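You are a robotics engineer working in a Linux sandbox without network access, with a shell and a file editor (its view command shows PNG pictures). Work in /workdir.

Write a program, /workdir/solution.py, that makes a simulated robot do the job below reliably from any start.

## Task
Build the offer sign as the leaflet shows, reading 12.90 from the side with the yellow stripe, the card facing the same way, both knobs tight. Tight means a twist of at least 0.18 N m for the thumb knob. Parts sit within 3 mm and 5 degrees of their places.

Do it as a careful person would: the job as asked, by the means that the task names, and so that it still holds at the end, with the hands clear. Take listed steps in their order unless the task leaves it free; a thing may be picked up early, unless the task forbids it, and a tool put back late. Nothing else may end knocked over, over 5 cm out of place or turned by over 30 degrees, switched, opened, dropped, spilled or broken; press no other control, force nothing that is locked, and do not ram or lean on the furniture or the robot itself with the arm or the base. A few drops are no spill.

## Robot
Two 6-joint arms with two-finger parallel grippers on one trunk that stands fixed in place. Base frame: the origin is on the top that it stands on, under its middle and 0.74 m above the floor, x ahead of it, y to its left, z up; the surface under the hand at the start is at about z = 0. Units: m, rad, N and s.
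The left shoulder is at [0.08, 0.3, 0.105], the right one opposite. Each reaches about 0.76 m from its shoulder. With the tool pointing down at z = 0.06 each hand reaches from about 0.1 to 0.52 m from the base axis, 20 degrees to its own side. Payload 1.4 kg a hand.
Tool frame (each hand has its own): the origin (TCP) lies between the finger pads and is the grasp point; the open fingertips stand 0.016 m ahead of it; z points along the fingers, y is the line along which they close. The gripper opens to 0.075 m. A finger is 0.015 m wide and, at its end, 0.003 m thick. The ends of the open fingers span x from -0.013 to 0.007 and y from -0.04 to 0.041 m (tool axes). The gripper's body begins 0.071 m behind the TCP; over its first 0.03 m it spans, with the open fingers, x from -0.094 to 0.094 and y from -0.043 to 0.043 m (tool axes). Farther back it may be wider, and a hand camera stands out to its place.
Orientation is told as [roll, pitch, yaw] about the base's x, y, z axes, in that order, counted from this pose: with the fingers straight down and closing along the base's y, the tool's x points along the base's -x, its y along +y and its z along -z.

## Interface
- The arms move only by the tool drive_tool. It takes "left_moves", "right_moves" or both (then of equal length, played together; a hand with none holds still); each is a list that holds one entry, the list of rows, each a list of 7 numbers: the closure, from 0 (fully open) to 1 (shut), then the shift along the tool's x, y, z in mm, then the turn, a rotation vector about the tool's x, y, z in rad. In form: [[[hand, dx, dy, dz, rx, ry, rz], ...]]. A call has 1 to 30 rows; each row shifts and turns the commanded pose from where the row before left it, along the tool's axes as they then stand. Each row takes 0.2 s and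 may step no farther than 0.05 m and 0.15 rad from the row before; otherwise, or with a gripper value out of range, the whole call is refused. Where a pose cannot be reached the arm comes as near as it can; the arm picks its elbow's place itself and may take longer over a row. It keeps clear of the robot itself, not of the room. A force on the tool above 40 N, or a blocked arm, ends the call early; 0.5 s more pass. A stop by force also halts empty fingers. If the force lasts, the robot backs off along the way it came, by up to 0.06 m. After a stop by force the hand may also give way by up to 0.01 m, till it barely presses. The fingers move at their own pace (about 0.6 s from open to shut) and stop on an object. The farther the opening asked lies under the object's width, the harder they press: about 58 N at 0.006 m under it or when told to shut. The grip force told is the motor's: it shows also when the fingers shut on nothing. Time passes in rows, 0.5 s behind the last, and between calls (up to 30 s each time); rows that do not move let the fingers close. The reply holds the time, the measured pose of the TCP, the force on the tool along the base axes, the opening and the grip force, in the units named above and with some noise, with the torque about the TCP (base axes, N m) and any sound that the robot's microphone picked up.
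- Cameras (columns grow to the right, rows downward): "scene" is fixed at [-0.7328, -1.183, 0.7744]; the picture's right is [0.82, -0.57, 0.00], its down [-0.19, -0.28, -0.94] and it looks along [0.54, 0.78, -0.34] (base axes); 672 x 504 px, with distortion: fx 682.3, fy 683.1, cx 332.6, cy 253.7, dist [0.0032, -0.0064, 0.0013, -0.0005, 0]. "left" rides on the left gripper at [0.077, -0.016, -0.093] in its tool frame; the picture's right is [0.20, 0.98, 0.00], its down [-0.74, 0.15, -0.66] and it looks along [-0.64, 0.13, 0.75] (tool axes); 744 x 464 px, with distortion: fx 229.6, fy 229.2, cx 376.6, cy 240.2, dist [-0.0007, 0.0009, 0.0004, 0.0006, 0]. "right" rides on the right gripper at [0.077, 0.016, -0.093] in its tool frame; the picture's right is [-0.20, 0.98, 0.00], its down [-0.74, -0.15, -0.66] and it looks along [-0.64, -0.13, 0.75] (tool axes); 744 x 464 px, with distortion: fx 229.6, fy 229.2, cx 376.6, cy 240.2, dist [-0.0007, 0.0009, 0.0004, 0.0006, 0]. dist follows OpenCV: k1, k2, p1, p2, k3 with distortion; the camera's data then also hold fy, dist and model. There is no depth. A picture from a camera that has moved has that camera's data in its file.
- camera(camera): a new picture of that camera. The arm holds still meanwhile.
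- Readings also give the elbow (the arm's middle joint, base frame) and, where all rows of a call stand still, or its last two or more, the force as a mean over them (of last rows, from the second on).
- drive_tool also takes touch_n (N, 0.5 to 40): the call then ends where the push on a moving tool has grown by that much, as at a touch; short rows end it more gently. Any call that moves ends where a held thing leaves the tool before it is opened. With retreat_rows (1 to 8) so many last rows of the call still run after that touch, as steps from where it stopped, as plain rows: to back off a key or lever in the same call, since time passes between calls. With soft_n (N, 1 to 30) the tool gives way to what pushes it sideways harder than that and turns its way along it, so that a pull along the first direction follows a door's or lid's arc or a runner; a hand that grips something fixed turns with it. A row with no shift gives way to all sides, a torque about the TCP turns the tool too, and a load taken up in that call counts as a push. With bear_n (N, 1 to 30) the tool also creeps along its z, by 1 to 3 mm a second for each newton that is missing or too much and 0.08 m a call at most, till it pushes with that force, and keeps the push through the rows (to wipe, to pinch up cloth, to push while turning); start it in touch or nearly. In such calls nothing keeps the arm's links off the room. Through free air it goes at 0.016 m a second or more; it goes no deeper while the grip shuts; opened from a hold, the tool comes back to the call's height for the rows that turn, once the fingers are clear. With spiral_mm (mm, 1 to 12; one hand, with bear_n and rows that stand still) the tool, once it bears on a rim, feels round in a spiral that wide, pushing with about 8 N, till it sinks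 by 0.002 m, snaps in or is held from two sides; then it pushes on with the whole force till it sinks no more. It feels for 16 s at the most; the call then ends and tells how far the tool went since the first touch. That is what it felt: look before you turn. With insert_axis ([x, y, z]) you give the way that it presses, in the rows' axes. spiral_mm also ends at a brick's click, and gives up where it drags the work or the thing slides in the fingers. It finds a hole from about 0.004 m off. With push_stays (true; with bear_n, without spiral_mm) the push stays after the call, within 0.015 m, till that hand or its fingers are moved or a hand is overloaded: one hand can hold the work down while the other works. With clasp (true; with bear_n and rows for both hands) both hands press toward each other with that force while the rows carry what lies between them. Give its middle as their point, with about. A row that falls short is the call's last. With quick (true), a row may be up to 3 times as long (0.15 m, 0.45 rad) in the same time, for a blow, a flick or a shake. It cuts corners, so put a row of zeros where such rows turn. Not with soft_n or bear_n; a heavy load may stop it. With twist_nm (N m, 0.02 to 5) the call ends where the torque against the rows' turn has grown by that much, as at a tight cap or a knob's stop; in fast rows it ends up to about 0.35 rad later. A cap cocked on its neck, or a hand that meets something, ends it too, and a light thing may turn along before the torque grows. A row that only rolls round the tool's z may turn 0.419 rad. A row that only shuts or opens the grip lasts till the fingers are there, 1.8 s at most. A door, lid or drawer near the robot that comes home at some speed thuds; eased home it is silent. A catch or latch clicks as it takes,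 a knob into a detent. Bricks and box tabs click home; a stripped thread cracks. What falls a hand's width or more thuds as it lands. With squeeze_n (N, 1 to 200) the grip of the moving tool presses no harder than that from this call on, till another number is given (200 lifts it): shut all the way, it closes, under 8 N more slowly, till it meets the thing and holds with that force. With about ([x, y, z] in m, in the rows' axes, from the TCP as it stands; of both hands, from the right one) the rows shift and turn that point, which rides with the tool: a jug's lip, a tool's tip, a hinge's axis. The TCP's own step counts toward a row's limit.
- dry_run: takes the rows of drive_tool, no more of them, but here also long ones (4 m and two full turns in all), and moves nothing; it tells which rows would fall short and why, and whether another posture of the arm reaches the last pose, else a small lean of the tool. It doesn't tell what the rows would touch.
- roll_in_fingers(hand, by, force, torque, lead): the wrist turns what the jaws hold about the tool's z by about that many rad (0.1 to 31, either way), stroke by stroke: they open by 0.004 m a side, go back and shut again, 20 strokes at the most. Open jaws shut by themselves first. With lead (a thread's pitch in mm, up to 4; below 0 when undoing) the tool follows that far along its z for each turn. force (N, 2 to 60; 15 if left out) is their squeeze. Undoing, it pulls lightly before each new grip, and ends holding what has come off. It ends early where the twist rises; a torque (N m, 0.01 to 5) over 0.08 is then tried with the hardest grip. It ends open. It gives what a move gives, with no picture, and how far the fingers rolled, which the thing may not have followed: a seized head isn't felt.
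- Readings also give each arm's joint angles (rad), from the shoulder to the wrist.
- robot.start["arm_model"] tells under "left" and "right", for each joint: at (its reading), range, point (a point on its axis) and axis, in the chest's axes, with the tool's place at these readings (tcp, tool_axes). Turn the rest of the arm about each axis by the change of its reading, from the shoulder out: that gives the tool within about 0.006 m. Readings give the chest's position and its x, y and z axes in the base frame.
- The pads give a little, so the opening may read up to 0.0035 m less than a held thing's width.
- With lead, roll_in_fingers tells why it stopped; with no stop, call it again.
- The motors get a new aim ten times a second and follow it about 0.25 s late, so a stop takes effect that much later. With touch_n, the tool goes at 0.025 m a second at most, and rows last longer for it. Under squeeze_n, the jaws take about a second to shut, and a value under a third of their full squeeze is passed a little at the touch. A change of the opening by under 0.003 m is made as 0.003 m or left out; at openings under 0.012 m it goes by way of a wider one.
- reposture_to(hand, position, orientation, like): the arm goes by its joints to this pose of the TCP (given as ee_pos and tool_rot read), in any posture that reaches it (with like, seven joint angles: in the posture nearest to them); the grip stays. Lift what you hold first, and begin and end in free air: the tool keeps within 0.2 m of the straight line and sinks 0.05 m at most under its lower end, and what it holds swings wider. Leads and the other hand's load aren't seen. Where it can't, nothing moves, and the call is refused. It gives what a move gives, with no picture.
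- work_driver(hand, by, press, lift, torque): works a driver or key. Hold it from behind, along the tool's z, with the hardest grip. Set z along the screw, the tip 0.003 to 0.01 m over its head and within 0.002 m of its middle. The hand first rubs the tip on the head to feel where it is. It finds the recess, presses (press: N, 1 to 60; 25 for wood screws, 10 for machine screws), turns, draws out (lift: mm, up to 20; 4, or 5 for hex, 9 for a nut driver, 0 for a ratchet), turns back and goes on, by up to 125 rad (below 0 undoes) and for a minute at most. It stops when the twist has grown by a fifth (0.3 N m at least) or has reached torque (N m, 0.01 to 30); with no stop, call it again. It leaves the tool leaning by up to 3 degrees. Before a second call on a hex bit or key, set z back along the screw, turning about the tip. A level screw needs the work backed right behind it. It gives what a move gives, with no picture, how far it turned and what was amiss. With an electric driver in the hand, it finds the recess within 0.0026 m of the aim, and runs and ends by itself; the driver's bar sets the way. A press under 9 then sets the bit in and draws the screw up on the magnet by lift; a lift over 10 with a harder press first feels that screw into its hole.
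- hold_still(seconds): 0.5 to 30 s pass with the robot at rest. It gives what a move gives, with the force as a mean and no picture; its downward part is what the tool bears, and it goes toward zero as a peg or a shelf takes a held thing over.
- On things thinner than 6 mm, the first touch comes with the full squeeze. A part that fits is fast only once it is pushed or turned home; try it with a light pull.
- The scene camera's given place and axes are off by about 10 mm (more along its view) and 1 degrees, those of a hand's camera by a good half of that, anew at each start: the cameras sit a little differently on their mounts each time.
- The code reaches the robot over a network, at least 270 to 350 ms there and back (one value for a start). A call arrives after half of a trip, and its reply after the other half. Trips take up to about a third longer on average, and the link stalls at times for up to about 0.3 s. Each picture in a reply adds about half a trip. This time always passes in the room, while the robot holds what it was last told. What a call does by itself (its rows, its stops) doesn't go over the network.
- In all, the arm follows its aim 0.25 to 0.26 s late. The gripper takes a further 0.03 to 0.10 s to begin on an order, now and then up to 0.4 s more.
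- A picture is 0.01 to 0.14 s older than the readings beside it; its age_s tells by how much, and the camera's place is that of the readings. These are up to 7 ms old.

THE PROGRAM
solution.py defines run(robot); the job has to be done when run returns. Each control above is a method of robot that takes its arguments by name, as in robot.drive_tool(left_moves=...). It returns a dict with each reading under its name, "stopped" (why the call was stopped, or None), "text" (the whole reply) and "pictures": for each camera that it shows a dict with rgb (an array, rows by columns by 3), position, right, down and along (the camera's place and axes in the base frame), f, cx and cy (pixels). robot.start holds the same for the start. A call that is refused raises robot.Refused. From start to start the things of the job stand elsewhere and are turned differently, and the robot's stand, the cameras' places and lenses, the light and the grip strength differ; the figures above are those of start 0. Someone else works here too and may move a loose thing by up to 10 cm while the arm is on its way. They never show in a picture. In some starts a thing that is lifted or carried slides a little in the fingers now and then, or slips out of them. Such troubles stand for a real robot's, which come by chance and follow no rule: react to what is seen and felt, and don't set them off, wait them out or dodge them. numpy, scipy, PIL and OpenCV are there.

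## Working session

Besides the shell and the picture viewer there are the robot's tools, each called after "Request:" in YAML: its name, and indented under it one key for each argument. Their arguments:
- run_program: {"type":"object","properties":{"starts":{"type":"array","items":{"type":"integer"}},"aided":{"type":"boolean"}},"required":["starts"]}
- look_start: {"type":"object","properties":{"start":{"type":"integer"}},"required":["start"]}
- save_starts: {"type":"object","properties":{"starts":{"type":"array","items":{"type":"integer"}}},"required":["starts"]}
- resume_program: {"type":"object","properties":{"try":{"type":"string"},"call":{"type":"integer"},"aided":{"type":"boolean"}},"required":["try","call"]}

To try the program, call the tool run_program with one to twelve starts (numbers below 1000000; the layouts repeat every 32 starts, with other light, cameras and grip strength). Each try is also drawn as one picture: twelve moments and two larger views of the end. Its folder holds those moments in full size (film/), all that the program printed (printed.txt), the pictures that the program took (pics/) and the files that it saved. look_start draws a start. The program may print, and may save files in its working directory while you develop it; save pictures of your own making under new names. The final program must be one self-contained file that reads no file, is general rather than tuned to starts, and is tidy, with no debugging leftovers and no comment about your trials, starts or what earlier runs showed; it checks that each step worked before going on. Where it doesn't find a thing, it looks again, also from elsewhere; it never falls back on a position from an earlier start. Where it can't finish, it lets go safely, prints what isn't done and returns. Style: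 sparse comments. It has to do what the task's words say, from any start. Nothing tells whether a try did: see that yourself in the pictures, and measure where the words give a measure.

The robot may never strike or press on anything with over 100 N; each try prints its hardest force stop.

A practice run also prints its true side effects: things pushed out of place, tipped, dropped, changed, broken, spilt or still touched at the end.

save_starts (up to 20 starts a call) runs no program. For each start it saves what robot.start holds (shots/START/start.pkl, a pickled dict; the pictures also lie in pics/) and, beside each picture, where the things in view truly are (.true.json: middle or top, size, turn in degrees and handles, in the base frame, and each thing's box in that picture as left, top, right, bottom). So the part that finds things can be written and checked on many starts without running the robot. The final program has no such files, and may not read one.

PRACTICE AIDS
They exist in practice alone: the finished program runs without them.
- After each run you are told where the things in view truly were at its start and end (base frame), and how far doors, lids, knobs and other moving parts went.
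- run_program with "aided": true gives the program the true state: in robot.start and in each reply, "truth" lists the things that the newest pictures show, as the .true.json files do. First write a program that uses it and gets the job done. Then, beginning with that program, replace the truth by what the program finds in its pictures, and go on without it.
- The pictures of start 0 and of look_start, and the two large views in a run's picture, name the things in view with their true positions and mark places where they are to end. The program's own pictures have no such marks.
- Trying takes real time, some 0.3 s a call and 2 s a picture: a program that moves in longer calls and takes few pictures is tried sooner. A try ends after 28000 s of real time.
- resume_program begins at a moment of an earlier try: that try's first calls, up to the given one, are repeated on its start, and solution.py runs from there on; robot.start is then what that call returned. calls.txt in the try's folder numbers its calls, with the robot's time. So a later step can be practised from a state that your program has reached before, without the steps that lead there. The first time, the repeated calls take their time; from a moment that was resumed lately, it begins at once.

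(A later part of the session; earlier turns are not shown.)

```bash
cd /workdir; export OMP_NUM_THREADS=1; cat > dev/z1.py <<'E'
from lay import *
L=layouts();print(len(L), sorted(map(int,L)))
for k in sorted(L,key=int):
    tr=L[k];B=inv(tpose([t for t in tr if t['name']=='sign base'][0]))
    s=''
    P=[]
    for t in tr:
        n=tname(t['name'])
        if n in('base','leaflet') or n not in (*SH,'tile'): continue
        sh=SH.get(n,TILES['2']);P.append(apply(B@tpose(t),grid([-.5,.5],[0],[0])*sh.size))
    P=np.vstack(P);print(k,len(P)//2,P.min(0)[:2].round(2),P.max(0)[:2].round(2),[t for t in tr if t['name']=='sign base'][0]['centre'],[t for t in tr if t['name']=='sign base'][0]['yaw'])
j=restore('runs/033_start107/fail.pkl')
for t in j.truth: print(t['name'],t['centre'],t['yaw'])
print(j.base.T.round(3))
for sh,T in true_items(j):
    if sh is CARD_RAIL:
        pts=apply(T,grid(np.linspace(-.4,.4,9),[0],[0])*sh.size);print(apply(inv(j.base.T),pts).round(3),j.on_bench(pts),j.vacant(pts))
        sheet([crop(p,pos(T),240,2,[(sh,T)]) for p in j.nearest_views(T,j.pictures,6)],3)
E
python dev/z1.py; grep -n "FIXTURES\|UNSEEN" src/*
```

```text
32 [0, 1, 2, 3, 4, 5, 6, 7, 8, 9, 10, 11, 12, 13, 14, 15, 16, 17, 18, 19, 20, 21, 22, 23, 24, 25, 26, 27, 28, 29, 30, 31]
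0 16 [-0.43 -0.27] [0.39 0.29] [0.25, 0.35, 0.018] -90.0
1 16 [-0.39 -0.17] [0.37 0.25] [0.25, -0.05, 0.018] -90.0
2 16 [-0.46 -0.15] [0.37 0.32] [0.25, 0.35, 0.018] -90.0
3 16 [-0.44 -0.12] [0.37 0.3 ] [0.25, -0.05, 0.018] -90.0
4 16 [-0.48 -0.21] [0.37 0.42] [0.25, 0.45, 0.018] -90.0
5 16 [-0.43 -0.03] [0.41 0.29] [0.25, 0.1, 0.018] -90.0
6 16 [-0.46 -0.18] [0.37 0.4 ] [0.283, 0.141, 0.018] -135.0
7 16 [-0.43 -0.17] [0.37 0.32] [0.25, 0.45, 0.018] -90.0
8 16 [-0.43 -0.09] [0.39 0.27] [0.2, -0.05, 0.018] -90.0
9 16 [-0.46 -0.16] [0.37 0.39] [0.25, 0.0, 0.018] -90.0
10 16 [-0.52 -0.14] [0.37 0.32] [0.25, -0.15, 0.018] -90.0
11 16 [-0.48 -0.3 ] [0.4  0.27] [0.25, 0.35, 0.018] -90.0
12 16 [-0.49 -0.13] [0.38 0.27] [0.25, -0.05, 0.018] -90.0
13 16 [-0.43 -0.15] [0.37 0.4 ] [0.25, -0.05, 0.018] -90.0
14 16 [-0.46 -0.19] [0.41 0.26] [0.25, 0.05, 0.018] -90.0
15 16 [-0.42 -0.27] [0.37 0.27] [0.25, 0.15, 0.018] -90.0
16 16 [-0.54 -0.2 ] [0.45 0.31] [0.25, -0.15, 0.018] -90.0
17 16 [-0.47 -0.23] [0.37 0.27] [0.25, -0.15, 0.018] -90.0
18 16 [-0.49 -0.14] [0.44 0.4 ] [0.25, 0.15, 0.018] -90.0
19 16 [-0.43 -0.14] [0.45 0.32] [0.25, -0.05, 0.018] -90.0
20 16 [-0.41 -0.09] [0.37 0.3 ] [0.25, 0.05, 0.018] -90.0
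21 16 [-0.41 -0.17] [0.37 0.41] [0.25, 0.15, 0.018] -90.0
22 16 [-0.45 -0.18] [0.41 0.29] [0.25, 0.15, 0.018] -90.0
23 16 [-0.5  -0.11] [0.42 0.31] [0.2, 0.1, 0.018] -90.0
24 16 [-0.41 -0.16] [0.41 0.44] [0.25, 0.15, 0.018] -90.0
25 16 [-0.43 -0.2 ] [0.41 0.38] [0.25, 0.15, 0.018] -90.0
26 16 [-0.47 -0.14] [0.37 0.34] [0.25, -0.15, 0.018] -90.0
27 16 [-0.5  -0.16] [0.41 0.39] [0.2, -0.2, 0.018] -90.0
28 16 [-0.42 -0.18] [0.37 0.41] [0.25, -0.05, 0.018] -90.0
29 16 [-0.53 -0.09] [0.37 0.32] [0.2, 0.05, 0.018] -90.0
30 16 [-0.5  -0.15] [0.4  0.27] [0.354, -0.212, 0.018] -45.0
31 16 [-0.43 -0.12] [0.37 0.32] [0.25, 0.05, 0.018] -90.0
offer sign leaflet [0.62, 0.153, 0.133] -92.0
violet price fence [0.38, -0.315, 0.026] -90.0
aloe price fence [0.42, -0.315, 0.026] -90.0
peach price fence [0.46, -0.315, 0.026] -90.0
sign base [0.25, 0.35, 0.018] -90.0
figure three tile [0.315, 0.0, 0.025] -86.0
figure six tile [0.235, 0.07, 0.025] -92.0
post holder [0.388, 0.364, 0.012] -89.0
tile rail [0.225, 0.71, 0.007] -98.0
card rail [0.03, 0.551, 0.01] -49.0
top rail [0.504, 0.599, 0.006] 96.0
sign post [0.368, 0.393, 0.091] -89.0
sign post [0.369, 0.333, 0.091] -89.0
offer card [0.412, 0.364, 0.043] -89.0
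figure one tile [0.394, 0.061, 0.025] 94.0
figure two tile [0.283, 0.162, 0.025] -173.0
decimal point tile [0.349, 0.142, 0.025] 63.0
figure nine tile [0.173, -0.043, 0.025] -138.0
figure zero tile [0.314, 0.088, 0.025] 103.0
thumb knob [0.303, 0.587, 0.01] -155.0
thumb knob [0.44, 0.741, 0.01] -99.0
back stop [0.38, -0.425, 0.048] -90.0
lane divider [0.27, -0.346, 0.026] -89.0
[[-0.01   1.     0.     0.247]
 [-1.    -0.01   0.     0.345]
 [ 0.     0.     1.     0.018]
 [ 0.     0.     0.     1.   ]]
[[-0.272 -0.282 -0.008]
 [-0.254 -0.266 -0.008]
 [-0.237 -0.251 -0.008]
 [-0.219 -0.235 -0.008]
 [-0.201 -0.22  -0.008]
 [-0.183 -0.205 -0.008]
 [-0.165 -0.189 -0.008]
 [-0.148 -0.174 -0.008]
 [-0.13  -0.158 -0.008]] [False  True  True  True  True  True  True  True  True] [False  True  True  True  True  True  True  True  True]
src/f_track.py:8:FIXTURES = [block((-0.052, 0.052), (-0.052, 0.052), (0, 0.1)), block((-0.25, 0.03), (-0.03, 0.03), (0.1, 0.8))]
src/f_track.py:10:    FIXTURES += [block((0.02, 0.1), (y - 0.04, y + 0.04), (0, 0.15)),
src/g_sight.py:13:        return FIXTURES + [box for thing in self.known() if thing not in skip for box in thing.boxes()]
src/g_sight.py:165:            return in_sight(picture, apply(T, 0.01 * np.eye(3)), FIXTURES).mean() / norm(pos(picture.pose()) - pos(T))
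src/h_plan.py:7:UNSEEN = [block((-0.8, 0.8), (-0.12, 0.5), (-0.1, 0.165)), block((-0.3, 0.8), (0.26, 0.5), (-0.1, 0.26))]
src/h_plan.py:67:        self.unseen = UNSEEN
src/h_plan.py:76:            return list(FIXTURES)
src/j1_survey.py:220:        self.unseen = UNSEEN[1:] if self.leaflet.T is None else []
```

View /workdir/view/a.png

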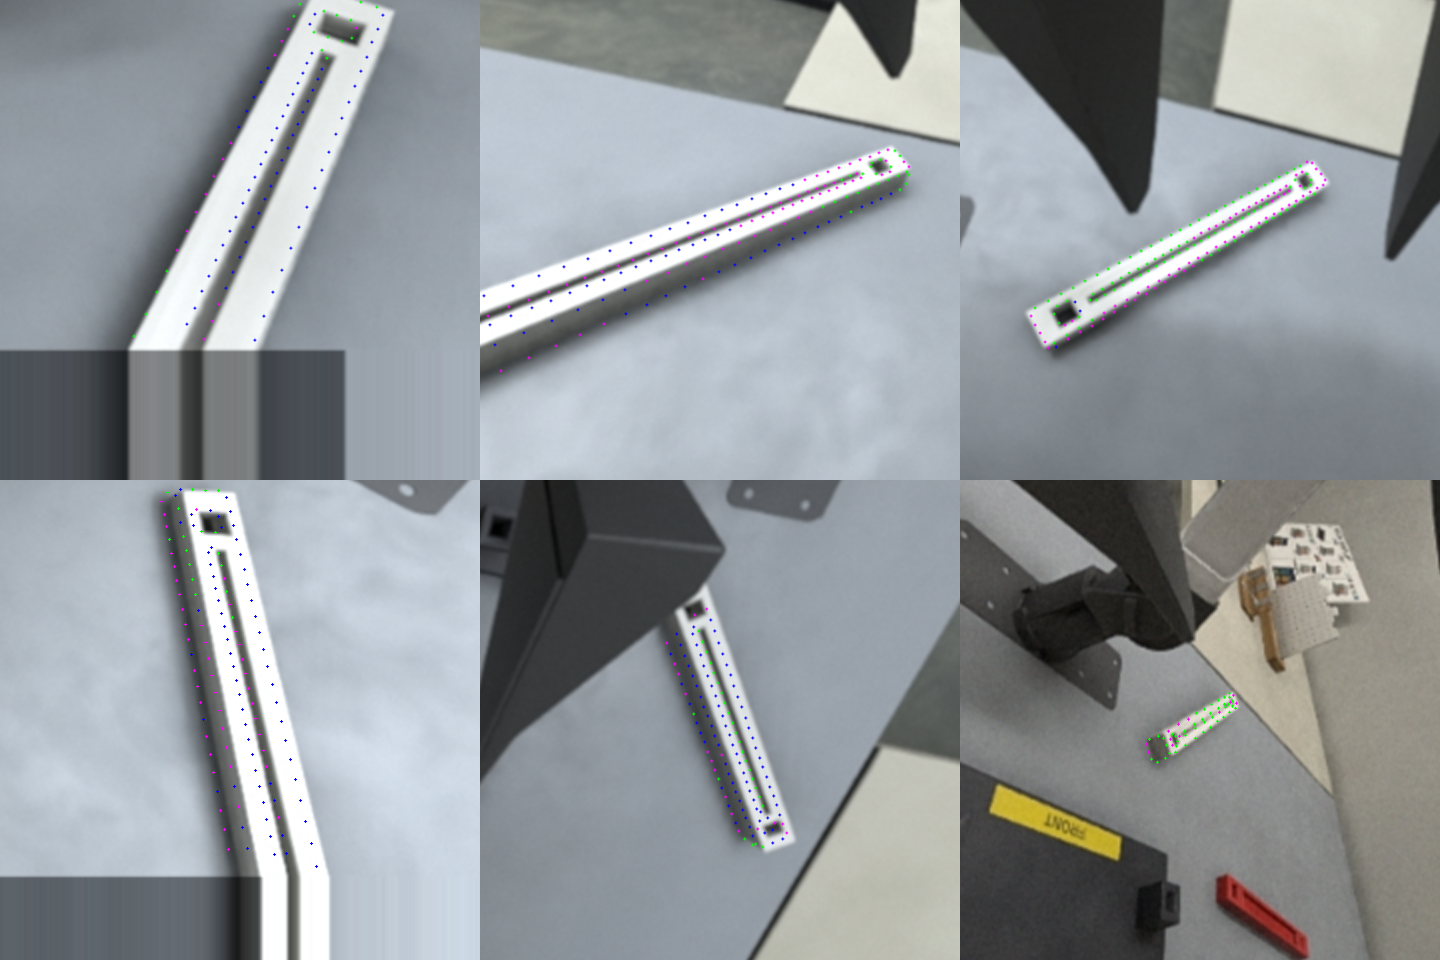

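```bash
cd /workdir; grep -n "BENCH\|on_bench\|vacant" src/*; cat src/h_plan.py; sed -n 1,30p src/f_track.py
```

```text
src/j1_survey.py:7:BENCH = block((-0.62, 0.53), (-0.27, 0.47), (-1, 1))
src/j1_survey.py:62:    def on_bench(self, points):
src/j1_survey.py:63:        T, half = BENCH
src/j1_survey.py:66:    def vacant(self, points):
src/j1_survey.py:67:        return self.on_bench(points) & (gaps_to_boxes(points, 0, self.boxes()) > 0.004)
src/j1_survey.py:113:        points = points[self.vacant(points) & (norm(points[:, :2] - centre[:2]) < radius)
src/j1_survey.py:142:            return self.vacant(apply(T, grid(np.linspace(-0.4, 0.4, 9), [0], [0]) * shape.size)).all()
src/j1_survey.py:146:            for T, score in self.hunt(shape, pictures, self.vacant, centre, radius, turns, len(missing) + 5):
src/j1_survey.py:196:        centre = pos(self.base.T @ BENCH[0])
src/j1_survey.py:213:        self.cover(pos(self.base.T @ BENCH[0]), 0.7, 3, calibration.add)
src/j1_survey.py:218:                self.cover(pos(self.base.T @ BENCH[0]), 0.7, times, self.take_in)
src/k_grasp.py:160:        places = places[self.vacant(places + 0.005 * EZ) & (reach.max(0) < 0.62 if shared else reach.min(0) < 0.5)]
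# ---------------------------------------------------------------- keeping clear

# The walls and the neighbouring kit, and what is assumed until the table has been looked over,
# all in the frame of the sign's base.
SURROUNDINGS = [block((-2, 2), (0.48, 1.5), (-0.1, 1)), block((-2, -0.87), (-1, 1), (-0.1, 1)),
                block((0.585, 1.6), (-0.08, 0.5), (-0.1, 0.08)), block((0.75, 1.6), (0.2, 0.5), (-0.1, 0.27))]
UNSEEN = [block((-0.8, 0.8), (-0.12, 0.5), (-0.1, 0.165)), block((-0.3, 0.8), (0.26, 0.5), (-0.1, 0.26))]
SHOULDERS = [block((0.01, 0.11), (y - 0.05, y + 0.05), (0.03, 0.16)) for y in (0.3, -0.3)]
# The robot may refuse to bring these balls together.
HAND_BULK = np.array([[-0.028, 0, -0.052, 0.09], [0.075, -0.028, -0.12, 0.03]])
ARM_FEET = grid([0.035], [0.3, -0.3], [0.03], [0.1])
LEVERS = np.array([0.4, 0.4, 0.35, 0.22, 0.2, 0.13])
LOW_THINGS = block((-1, 1), (-1, 1), (-0.1, 0.045))
ROOMY = 0.035
PARK = np.array([1.0, -0.45, 1.4, 1.3, 0, 0])


def mirrored(arm, q):
    """A posture of the left arm, as this arm takes it."""
    return q * [arm.side, 1, 1, 1, arm.side, arm.side]


def gaps_to_boxes(centres, radii, boxes):
    """How far each ball stays from all boxes, up to ROOMY."""
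    points, radii = centres.reshape(-1, 3), np.broadcast_to(radii, centres.shape[:-1]).ravel()
    order, gaps = np.argsort(points[:, 2] - radii), np.full(len(points), ROOMY)
    points, radii = points[order], radii[order]
    lowest, reach = points[:, 2] - radii - ROOMY, radii.max() + ROOMY
    low, high = points.min(0) - reach, points.max(0) + reach
    for T, half in boxes:
        extent = abs(axes(T)) @ half
        if (pos(T) + extent > low).all() and (pos(T) - extent < high).all():
            n = np.searchsorted(lowest, T[2, 3] + extent[2])
            outside = abs((points[:n] - pos(T)) @ axes(T)) - half
            depth = np.minimum(np.maximum(np.maximum(outside[:, 0], outside[:, 1]), outside[:, 2]), 0)
            gaps[:n] = np.minimum(gaps[:n], norm(np.maximum(outside, 0)) + depth - radii[:n])
    return gaps[np.argsort(order)].reshape(centres.shape[:-1])


def gaps_to_balls(centres, radii, others, other_radii):
    square = ((centres ** 2).sum(-1)[..., None] + (others ** 2).sum(-1)[..., None, :]
              - 2 * centres @ others.swapaxes(-1, -2))
    return (np.sqrt(np.maximum(square, 0)) - other_radii).min(-1) - radii


def gap_to_feet(arm, q):
    bulk = apply(arm.tool(q), HAND_BULK[:, :3] * [1, arm.side, 1])
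    return gaps_to_balls(bulk, HAND_BULK[:, 3], ARM_FEET[:, :3], ARM_FEET[:, 3]).min(1)


def posture_pool(arm):
    """Random postures in which the hand is ahead of the robot and points downward, and the arm leans on its shoulder."""
    pool = []
    for q in RNG.uniform([-2, -0.9, 0.5, -1.2, -1.3, -1.95], [2, 1.6, 2.7, 1.47, 1.3, 1.95], (25, 10000, 6)):
        tool = shifted(chain(q)[2], arm.home)
        q = q[(tool[:, 2, 3] > 0.06) & (tool[:, 2, 3] < 0.42) & (tool[:, 2, 2] < -0.2) & (tool[:, 0, 3] > 0)]
        pool.append(q[weight_torque(q)[:, 1] > 0.5])
    return np.vstack(pool)[:25000]


class Planner(Sight):
    """Works out postures and paths that keep the arms clear of everything known."""

    def __init__(self):
        super().__init__()
        self.base = self.add("base", BASE)
        self.unseen = UNSEEN
        self.pools = {arm: posture_pool(arm) for arm in self.arms}
        self.windows = {}

    def other(self, arm):
        return self.arms[arm is self.arms[0]]

    def obstacles(self, skip=()):
        if self.base.T is None:
            return list(FIXTURES)
        return self.boxes(skip) + SHOULDERS + [(self.base.T @ T, half) for T, half in SURROUNDINGS + self.unseen]

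    def gaps(self, arm, q, gap, groups, load=None, working=False, alone=False):
        """For each posture the gaps to groups of boxes, the table, the arm itself, the arms' feet and the other arm.

        load is a carried thing's points in the tool's frame. At work the fingers' gaps count
        for more than they are. Alone, the other arm is taken to be parked.
        """
        if not len(q):
            return np.zeros((0, len(groups) + 4))
        if len(q) > 400:
            gap = np.broadcast_to(gap, len(q))
            return np.vstack([self.gaps(arm, q[k], gap[k], groups, load, working, alone)
                              for k in np.array_split(np.arange(len(q)), len(q) // 300 + 1)])
        centres, radii = arm.balls(q, gap)
        fingers = 2 * len(FINGER)
        radii = radii + np.r_[np.zeros(fingers + len(PALM)), np.full(LIMB_BALLS, 0.006)]
        upper, upper_radii = centres[:, -LIMB_BALLS:][:, :4], radii[-LIMB_BALLS:][:4]
        hand = np.arange(len(radii) - LIMB_BALLS)
        if load is not None:
            centres = np.concatenate([apply(arm.tool(q), load), centres], 1)
            radii, hand = np.r_[np.zeros(len(load)), radii], np.arange(len(hand) + len(load))
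        rest = np.r_[hand, len(hand) + np.arange(2, LIMB_BALLS)]
        deft = working * (rest < fingers)
        columns = [(gaps_to_boxes(centres[:, rest], radii[rest], boxes) * (1 + 1.2 * deft)).min(1) for boxes in groups]
        columns += [((centres[:, rest, 2] - radii[rest]) * (1 + 5 * deft)).min(1),
                    gaps_to_balls(centres[:, hand[::3]], radii[hand[::3]], upper, upper_radii).min(1),
                    0.02 + gap_to_feet(arm, q) / 3 if working else gap_to_feet(arm, q),
                    self.gap_to_arm(self.other(arm), centres, radii, alone)]
        return np.stack(columns, 1)

    def gap_to_arm(self, arm, centres, radii, parked):
        balls, sizes = arm.balls(mirrored(arm, PARK) if parked else arm.q, arm.gap)
        near = ((centres > balls.min(0) - 0.14) & (centres < balls.max(0) + 0.14)).all(-1).any(1)
        gaps, kept = np.full(len(centres), ROOMY), np.r_[0:2 * len(FINGER):4, 2 * len(FINGER):len(sizes)]
        balls, sizes = balls[kept], sizes[kept]
        if arm.held and not parked:
            carried = apply(arm.tool(), self.load_of(arm))[::2]
            balls, sizes = np.vstack([balls, carried]), np.r_[sizes, np.zeros(len(carried))]
        gaps[near] = gaps_to_balls(centres[near], radii, balls, sizes).min(1) - 0.015
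        return gaps

    def clearance(self, arm, q, gap, boxes, load=None, working=False, alone=False):
        return self.gaps(arm, q, gap, [boxes], load, working, alone).min(1)

    def load_of(self, arm):
        return apply(arm.held.T, arm.held.shape.rim) if arm.held else None

    def route(self, arm, goal):
        """Corners of a joint path from the arm's posture to goal, found by growing a tree from either end."""
        boxes, load, ends = self.obstacles([arm.held]), self.load_of(arm), np.array([arm.goal, goal])
        levers = LEVERS + (0 if load is None else norm(load).max() / 2)
        gaps = partial(self.gaps, arm, gap=max(arm.gap, FULL_GAP * (1 - arm.closure)), load=load)
        if not within_limits(goal, 0):
            raise Trouble(f"out of the {arm.name} arm's reach")
        if gaps(ends, groups=[[LOW_THINGS]])[:, 0].min() > 0.014:
            boxes.append(LOW_THINGS)
        # Near an end the way may be as narrow as it is there, but only toward what makes it narrow.
        kinds = [3, 1] @ np.digitize(gaps(ends, groups=[[box] for box in boxes])[:, :len(boxes)], [0.012, 0.028])
        groups = [list(itertools.compress(boxes, kinds == kind)) for kind in set(kinds)]
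        room = gaps(ends, groups=groups)

        def lengths(a, b):
            return norm((a[:, None] - b) * levers)

        def free_share(a, b):
            counts = (norm((b - a) * levers) / 0.012).astype(int) + 2
            which = np.repeat(np.arange(len(b)), counts)
            t = np.concatenate([np.arange(1, count + 1) / count for count in counts])
            q = b[which] + (1 - t[:, None]) * (a - b)[which]
            needed = np.minimum((room + 0.15 * lengths(q, ends)[..., None]).min(1) - 0.002, margin)
            blocked = (gaps(q, groups=groups) < needed).any(1)
            shares = np.ones(len(b))
            np.minimum.at(shares, which[blocked], (t - 1 / counts[which])[blocked])
            return shares

        def straightened(path):
            path, corners = np.array(path), []
            while len(path) > 1:
                path = path[1 + max(np.flatnonzero(free_share(path[0], path[1:]) == 1), default=0):]
                corners.append(path[0])
            return corners

        trees = [[[end]] for end in ends]
        for attempt in range(200):
            margin, side = np.interp(attempt, [8, 70], [0.028, 0.012]), attempt % 2
            nodes, others = (np.array([path[-1] for path in trees[k]]) for k in (side, 1 - side))
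            apart = lengths(nodes[-30:], others)
            k = apart.min(1).argsort()[:6]
            pairs = np.c_[k + len(nodes) - len(apart), apart.argmin(1)[k]]
            for a, b in pairs[free_share(nodes[pairs[:, 0]], others[pairs[:, 1]]) == 1][:1]:
                return straightened((trees[side][a] + trees[1 - side][b][::-1])[::1 - 2 * side])
            origins = nodes[RNG.integers(len(nodes), size=24)]
            tools, steps = arm.tool(origins[:8]), RNG.uniform(0, 0.08, (2, 8, 1))
            targets = np.vstack([arm.solve(shifted(tools, steps[0] * EZ - steps[1] * tools[:, :3, 2])),
                                 origins[8:] + 0.35 * RNG.normal(size=(16, 6)), RNG.choice(self.pools[arm], 6),
                                 mirrored(arm, PARK)])
            targets = targets[within_limits(targets)]
            apart = lengths(targets, nodes)
            parents = apart.argmin(1)
            steps = (targets - nodes[parents]) * np.minimum(0.15 / (apart.min(1) + 1e-6), 1)[:, None]
            shares = free_share(nodes[parents], nodes[parents] + steps)
            trees[side] += [trees[side][k] + [nodes[k] + share * step]
                            for k, share, step in zip(parents, shares, steps) if share > 0.3]
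        raise Trouble(f"no free way for the {arm.name} arm")

    def viewpoint(self, arm, points, merit, skip=(), taboo=()):
        """The posture from which the arm's camera sees points best, and its worth; taboo are further boxes.

        merit turns what shows (postures by points) and the rays from the points to the camera into a worth.
        """
        pool, picture = RNG.permutation(self.pools[arm])[:2500000 // len(points)], self.windows[arm]

        def view(q):
            cameras = arm.tool(q) @ arm.lens()
            shown = picture.lookup(picture.window, picture.pixels(apply(inv(cameras), points)))
            return shown, pos(cameras)[:, None] - points, q

        def worth(shown, rays, q):
            return merit(shown, rays, q) - 0.06 * norm((q - arm.goal) * LEVERS)

        pool = pool[np.argsort(-np.concatenate([worth(*view(q)) for q in np.array_split(pool, 16)]))]
        boxes, load, free = self.obstacles([arm.held]) + list(taboo), self.load_of(arm), []
        for q in np.array_split(pool[:3000], 15):
            if len(free) < 60:
                free += list(q[self.clearance(arm, q, FULL_GAP, boxes, load) > 0.03])
        if not free:
            return arm.goal, -np.inf
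        shown, rays, q = view(np.array(free[:80]))
        boxes, other = self.boxes([*skip, arm.held]), self.other(arm)
        own, sizes = arm.balls(q, FULL_GAP)
        for row, eye, centres in zip(shown, rays[:, 0] + points[0], own):
            balls = np.vstack([np.c_[centres, sizes][-LIMB_BALLS:], np.column_stack(other.balls(other.q, other.gap))])
            row *= ~(behind(eye, points, boxes, 0.001) | behind_balls(eye, points, balls))
        worths = worth(shown, rays, q)
        return q[worths.argmax()], worths.max()
# ---------------------------------------------------------------- matching shapes to pictures

def block(x, y, z):
    low, high = np.array([x, y, z], float).T
    return frame((low + high) / 2), (high - low) / 2


FIXTURES = [block((-0.052, 0.052), (-0.052, 0.052), (0, 0.1)), block((-0.25, 0.03), (-0.03, 0.03), (0.1, 0.8))]
for y in (0.3, -0.3):
    FIXTURES += [block((0.02, 0.1), (y - 0.04, y + 0.04), (0, 0.15)),
                 block((0.02, 0.097), (y - 0.102, y + 0.102), (0, 0.002))]


def behind(eye, points, boxes, pad):
    """Which points are hidden from the eye by boxes."""
    if not boxes:
        return np.zeros(len(points), bool)
    back, half = inv(np.array([T for T, _ in boxes])), np.array([h for _, h in boxes])[:, None] + pad
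    start = apply(back, eye)[:, None]
    rays = apply(back, points) - start + 1e-12
    cuts = np.sort([(half - start) / rays, (-half - start) / rays], 0)
    return (np.maximum(cuts[0].max(-1), 0) < np.minimum(cuts[1].min(-1), 1)).any(0)


def behind_balls(eye, points, balls):
    rays = points - eye
    along = np.clip((balls[:, :3] - eye) @ rays.T / norm(rays) ** 2, 0, 1)
    return (norm(along[..., None] * rays - (balls[:, None, :3] - eye)) < balls[:, 3:] + 0.003).any(0)
```

```bash
cd /workdir; cat src/k_grasp.py
```

```text
# ---------------------------------------------------------------- choosing a grasp

TIP = np.array([0, 0, 0.016])
PAD = grid(np.linspace(-0.006, 0.006, 4), [0], np.linspace(0, 0.015, 5))
HAND_CORNERS = np.array([TIP, (-0.091, 0, -0.053), (0.105, 0, -0.1), (0, 0.045, -0.07), (0, -0.045, -0.07)])
OPENING, TIGHTEST = 0.012, 0.005
# The hand reaches farthest where it leans until its camera nearly meets the table.
LEANS = np.radians(np.r_[0:360:7.5, 48, 50, -48, -50])


class Grasps:
    """Poses of the tool in a part's frame, with the width between the fingers and a cost for each."""

    def __init__(self, shape):
        found = []
        for face, (across, centre, half, tips) in enumerate(self.faces(shape)):
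            spins = across @ rot(1, LEANS) @ DOWN
            turns = np.concatenate([spins, spins @ rot(2, np.pi)])
            for tip in centre + tips @ across.T:
                tools = frame(tip - turned(turns, TIP), turns)
                share = (abs((apply(tools, PAD) - centre) @ across) <= half).all(-1).mean(1)
                found += [(tools[k], 2 * half[1], 0.8 * (1 - share[k]) + 2.5 * norm(tip), face * len(turns) + k)
                          for k in np.flatnonzero(share > 0.4)]
        poses, widths, costs, kinds = map(np.array, zip(*found))
        boxes = [(frame(box[:3]), box[3:]) for box in shape.boxes]
        palm = np.vstack([PALM, PALM * [1, -1, 1, 1]])
        fits = gaps_to_boxes(apply(poses, palm[:, :3]), palm[:, 3], boxes).min(1) > 0.01
        self.poses, self.widths, self.costs, self.kinds = poses[fits], widths[fits], costs[fits], kinds[fits]
        self.central = self.various(norm(apply(self.poses, TIP) - shape.boxes[0, :3]), None)

    def various(self, costs, count):
        """The cheapest grasps that differ in their direction."""
        order = np.argsort(costs)[:np.isfinite(costs).sum()]
        return order[np.sort(np.unique(self.kinds[order], return_index=True)[1])][:count]

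    @staticmethod
    def faces(shape):
        """Pairs of faces to pinch: their axes (y across), centre, half size and places for the fingertips."""
        centre, half = shape.boxes[0, :3], shape.boxes[0, 3:]
        if shape is KNOB:
            for across in rot(2, np.arange(18) * np.pi / 18):
                yield across, centre, np.array([0.014, 0.014, 0.0075]), grid([0], [0], [-0.005, -0.007, 0])
        elif shape is POST:
            for across in rot(2, np.array([0, QUARTER])):
                yield across, centre, half, grid([-0.004, 0, 0.004], [0], np.arange(-0.025, 0.062, 0.017))
        elif shape is CARD:
            yield np.eye(3), centre, half, grid(np.arange(-4, 5) * 0.017, [0], [0.017, 0.004, -0.01])
        elif shape.size[0] > 0.1:
            yield np.eye(3), centre, half, grid(np.linspace(-0.11, 0.11, 21), [0], np.array([3.2, 5, 7]) * MM - half[2])
            yield rot(0, QUARTER), centre, half[[0, 2, 1]], grid(np.linspace(-0.087, 0.087, 7), [0], [-0.004, 0.004])
        else:
            heights = [-0.012, -0.002, 0.007, 0.013]
            yield np.eye(3), centre, half, grid(spaced(2 * half[0], 0.009, 1), [0], heights)
            yield rot(2, QUARTER), centre, half[[1, 0, 2]], grid([-0.003, 0, 0.003], [0], heights)


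@cache
def grasps_of(shape):
    return Grasps(shape)


Plan = namedtuple("Plan", "cost arm grasp width seat")
LIFT = np.array([0.028 * EZ, 0 * EZ])
BACKING = frame(np.outer([0, 0.015, 0.035, 0.06], -EZ))


class Seat:
    """Where a part is let go, in the frame of what bears it, and the offsets by which it gets there."""

    def __init__(self, bearer, local, path=LIFT, cost=0, final=True):
        self.bearer, self.local, self.path, self.cost, self.final = bearer, local, np.array(path), cost, final

    def place(self):
        return self.bearer.T @ self.local

    def poses(self):
        return self.bearer.T @ shifted(self.local, self.path)


class Meeting(Seat):
    """A place in the air where the other hand takes a part over, with the given grasp."""

    def __init__(self, base, T, grasp, width):
        super().__init__(base, inv(base.T) @ T, final=False)
        self.grasp, self.width = grasp, width


def room_between(arms, tools, gaps):
    """How far two arms stay apart while either of them backs off from its tool's pose."""
    postures = np.array([arm.solve(tool @ BACKING) for arm, tool in zip(arms, tools)])
    if not within_limits(postures, 0.1).all():
        return 0
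    (first, radii), (second, _) = (arm.balls(q, gap) for arm, q, gap in zip(arms, postures, gaps))
    radii = radii + 0.012 * (np.arange(len(radii)) >= 2 * len(FINGER))
    return min(gaps_to_balls(first, radii, second[0], radii).min(), gaps_to_balls(second, radii, first[0], radii).min())


def lifted(T, path=LIFT):
    return np.array([shifted(T, lift) for lift in path])


class Grasper(Seeker):
    """Finds grasps that serve both where a part is and where it has to go."""

    def hold_costs(self, arm, thing, path, among=slice(None)):
        """What it costs to hold a thing with each of the grasps all along a path; inf if it can't be."""
        grasps, boxes = grasps_of(thing.shape), self.obstacles([thing])
        poses, widths = (inv(thing.T)[None], arm.gap) if thing.arm else (grasps.poses[among], grasps.widths[among])
        tools = path[..., None, :, :] @ poses
        widths = np.broadcast_to(widths, tools.shape[1:-2]).ravel()
        stages = tools.reshape(len(path), -1, 4, 4)
        costs = np.where(stages[0, :, 2, 2] > 0.05, np.inf, 0)
        for stage in stages:
            left = np.flatnonzero(costs < np.inf)
            costs[left[~within_limits(arm.solve(stage[left]))]] = np.inf
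        for stage, opening in [(stages[-1], OPENING)] + [(stage, 0) for stage in stages]:
            left = np.flatnonzero(costs < np.inf)
            q = arm.solve(stage[left])
            room = self.clearance(arm, q, widths[left] + opening, boxes, working=True, alone=True)
            slack = np.minimum(np.minimum(q - LOW, HIGH - q).min(1), (q[:, 2] - ELBOW_BEND - 0.15) / 2)
            far = ramp(norm(pos(stage[left])[:, :2] - arm.home[:2]), 0.3, 0.7)
            cost = 1.5 * ramp(room, 0.02, TIGHTEST) ** 2 + ramp(slack, 0.25, 0.04) ** 2 + 0.6 * far
            costs[left] = np.where(room > TIGHTEST, np.maximum(costs[left], cost), np.inf)
        return costs.reshape(tools.shape[1:-2])

    def way_out(self, arm, thing, T, tool, gap, alone=True):
        """A tool pose clear of a thing at T, with a free straight way to it from the given one."""
        boxes = self.obstacles([thing]) + thing.boxes(T)
        along, back = tool[:3, 0], -tool[:3, 2]
        clearance = partial(self.clearance, arm, gap=gap, boxes=boxes, alone=alone)
        least = min(TIGHTEST, clearance(arm.solve(tool[None]), working=True)[0] - 0.001)
        best = None, 0.007
        for way in (unit(EZ + back), back, EZ, unit(back + along), unit(back - along), along, -along):
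            poses = shifted(tool, np.arange(1, 9)[:, None] * 0.01 * way)
            q = arm.solve(poses)
            count = np.cumprod(within_limits(q, 0.02)).sum()
            count = np.cumprod(clearance(q[:count], working=True) > least).sum()
            for pose, room in zip(poses, clearance(q[:count])):
                if room > best[1] + 0.001:
                    best = pose, room
                if room > 0.018:
                    return pose
        return best[0]

    def best_plan(self, thing, options):
        """The cheapest of (cost, arm, grasp's index, seat) whose approach and retreat are free too."""
        grasps = grasps_of(thing.shape)
        for cost, arm, k, seat in sorted(options, key=lambda option: option[0])[:60]:
            grasp, width, ends = grasps.poses[k], grasps.widths[k], np.array([thing.T, seat.poses()[-1]])
            if cost < np.inf and all(self.way_out(arm, thing, T, T @ grasp, width + OPENING) is not None for T in ends):
                q = arm.solve(ends @ grasp)
                if all(self.drive.allows(arm, each) for each in q[gap_to_feet(arm, q) < 0.03]):
                    return Plan(cost, arm, grasp, width, seat)
        return None

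    def free_spots(self, thing, turns, count=500, shared=False):
        """Poses in which a thing can be set down on the table, clear of all else; shared ones lie between the arms."""
        places = grid(np.arange(0.02, 0.62, 0.01), np.arange(-0.7, 0.7, 0.01), [0])
        reach = np.array([norm(places - arm.home) for arm in self.arms])
        places = places[self.vacant(places + 0.005 * EZ) & (reach.max(0) < 0.62 if shared else reach.min(0) < 0.5)]
        rests = RNG.choice(thing.shape.resting(turns), 4000)
        poses = frame(RNG.choice(places, 4000), rot(2, RNG.uniform(0, 2 * np.pi, 4000))) @ rests
        room = gaps_to_boxes(apply(poses, thing.shape.rim), 0, self.obstacles([thing])).min(1)
        return poses[room > (0.014 if shared else 0.022)][:count]

    def onward_costs(self, thing, spots, ahead, regrasps):
        """What it costs to go on from each spot, by way of so many other spots at most; ahead tells it for each grasp."""
        grasps, onward, tables = grasps_of(thing.shape), np.full(len(spots), np.inf), []
        above = (apply(spots[:30, None] @ grasps.poses, HAND_CORNERS)[..., 2].min(-1) > 0.001).any(0)
        for arm, costs in ahead.items():
            costs = np.where(above, costs, np.inf)
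            among = np.r_[grasps.various(costs, 10), RNG.permutation(np.flatnonzero(costs < np.inf))[:12],
                          RNG.permutation(grasps.central[above[grasps.central]])[:60 * regrasps]]
            tables.append((costs[among], grasps.costs[among] + 3, self.hold_costs(arm, thing, lifted(spots), among)))
        for straight, again, holds in tables * (1 + 2 * regrasps):
            held = np.minimum(straight, again + (onward[:, None] + holds).min(0, initial=np.inf) if regrasps else np.inf)
            onward = np.minimum(onward, (held + holds).min(1, initial=np.inf))
        return onward

    def misgivings(self, arm, tools):
        """Extra cost for grasps like those that have been tried already."""
        return sum(ramp(norm(between(tool, tools) * [8, 8, 8, 1, 1, 1]), 0.6, 0.1) for each, tool in self.tried if each is arm)

    def plan(self, thing, seats, by_table=False):
        """A plan that takes a thing to one of seats, or else one that sets it down where it is fewer grasps from them."""
        grasps = grasps_of(thing.shape)
        fetch = {arm: grasps.costs + self.misgivings(arm, thing.T @ grasps.poses)
                 + self.hold_costs(arm, thing, lifted(thing.T)) for arm in self.arms}
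        bring = {arm: np.array([seat.cost + self.hold_costs(arm, thing, seat.poses()) for seat in seats])
                 for arm in self.arms}
        totals = {arm: fetch[arm] + bring[arm].min(0) for arm in self.arms}
        direct = self.best_plan(thing, [(totals[arm][k], arm, k, seats[bring[arm][:, k].argmin()])
                                        for arm in self.arms for k in np.argsort(totals[arm])[:60] if not by_table])
        ahead = {arm: grasps.costs + costs.min(0) for arm, costs in bring.items()}
        upright, floor = thing.T[2, 2] > 0.9, min(map(np.min, ahead.values()))
        if thing.shape in IN_HOLDER and upright or direct and direct.cost < floor + 1.3:
            return direct
        if min(map(np.min, fetch.values())) == np.inf:
            return None
        usual, any_way = stances_of(thing.shape)
        by_spots, by_air = partial(self.table_options, thing, fetch, ahead), self.meeting_options(thing, fetch, ahead)
        if upright:
            detours = by_spots(usual, 0), by_spots(usual, 2), by_spots(usual, 2), by_air
        else:
            detours = by_spots(usual, 0), by_air, by_spots(np.vstack([usual, usual, any_way]), 2)
        for options in itertools.chain(*detours):
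            plan = self.best_plan(thing, [o for o in options if not direct or o[0] + 0.5 < 2 * direct.cost])
            if plan or direct:
                return plan or direct
        return direct

    def table_options(self, thing, fetch, ahead, turns, regrasps):
        """Batches of options to set a thing down, the handiest spots first."""
        spots = np.vstack([self.free_spots(thing, turns, 500 - 125 * regrasps),
                           self.free_spots(thing, turns, 75 * regrasps, shared=True)])
        onward = self.onward_costs(thing, spots, ahead, regrasps)
        handy = np.argsort(onward)[:np.isfinite(onward).sum()]
        for k in range(0, len(handy), 60):
            yield self.set_down_options(thing, fetch, spots[handy[k:k + 60]], 2 * onward[handy[k:k + 60]])

    def meeting_options(self, thing, fetch, ahead):
        """Batches of options to pass a thing to the other hand, so that this can stand it on the table, or seat it too."""
        grasps, spots = grasps_of(thing.shape), self.free_spots(thing, stances_of(thing.shape)[0], 30)
        for _ in range(3):
            options = []
            for arm, taker in (self.arms, self.arms[::-1]):
                first, seating, standing = (grasps.various(costs + RNG.uniform(0, 1, len(costs)), count) for costs, count
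                                            in ((fetch[arm], 24), (ahead[taker], 12), (grasps.costs, 100)))
                second = np.r_[seating, standing]
                rested = self.hold_costs(taker, thing, lifted(spots), second).min(0, initial=np.inf)
                onward = rested + np.minimum(ahead[taker][second], grasps.costs[second] + 1)
                kept = np.argsort(onward)[:30]
                options += self.meetings(arm, thing, first, second[kept], fetch[arm][first, None] + onward[kept])
            yield options

    def meetings(self, arm, thing, first, second, costs):
        """For each pair of a giver's and a taker's grasp, the option with the best place to meet at."""
        grasps, arms = grasps_of(thing.shape), (arm, self.other(arm))
        poses = frame(RNG.uniform([0.22, -0.1, 0.18], [0.48, 0.1, 0.38], (1500, 3)),
                      Rotation.from_quat(RNG.normal(size=(1500, 4))).as_matrix())
        giving, taking = (self.hold_costs(each, thing, poses[None], among) for each, among in zip(arms, (first, second)))
        totals = costs + giving[:, :, None] + taking[:, None]
        for a, b in np.argwhere(totals.min(0) < np.inf):
            pair, k = [first[a], second[b]], totals[:, a, b].argmin()
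            room = room_between(arms, poses[k] @ grasps.poses[pair], grasps.widths[pair] + OPENING)
            if room > TIGHTEST:
                yield (totals[k, a, b] + 3 * ramp(room, 0.03, TIGHTEST), arm, pair[0],
                       Meeting(self.base, poses[k], grasps.poses[pair[1]], grasps.widths[pair[1]]))

    def set_down_options(self, thing, fetch, spots, costs):
        seats, options = [Seat(self.base, inv(self.base.T) @ spot, final=False) for spot in spots], []
        for arm in self.arms:
            among = grasps_of(thing.shape).various(fetch[arm], 50)
            totals = costs[:, None] + fetch[arm][among] + self.hold_costs(arm, thing, lifted(spots), among)
            options += [(totals[i, k], arm, among[k], seats[i]) for i, k in np.argwhere(totals < np.inf)]
        return options
```

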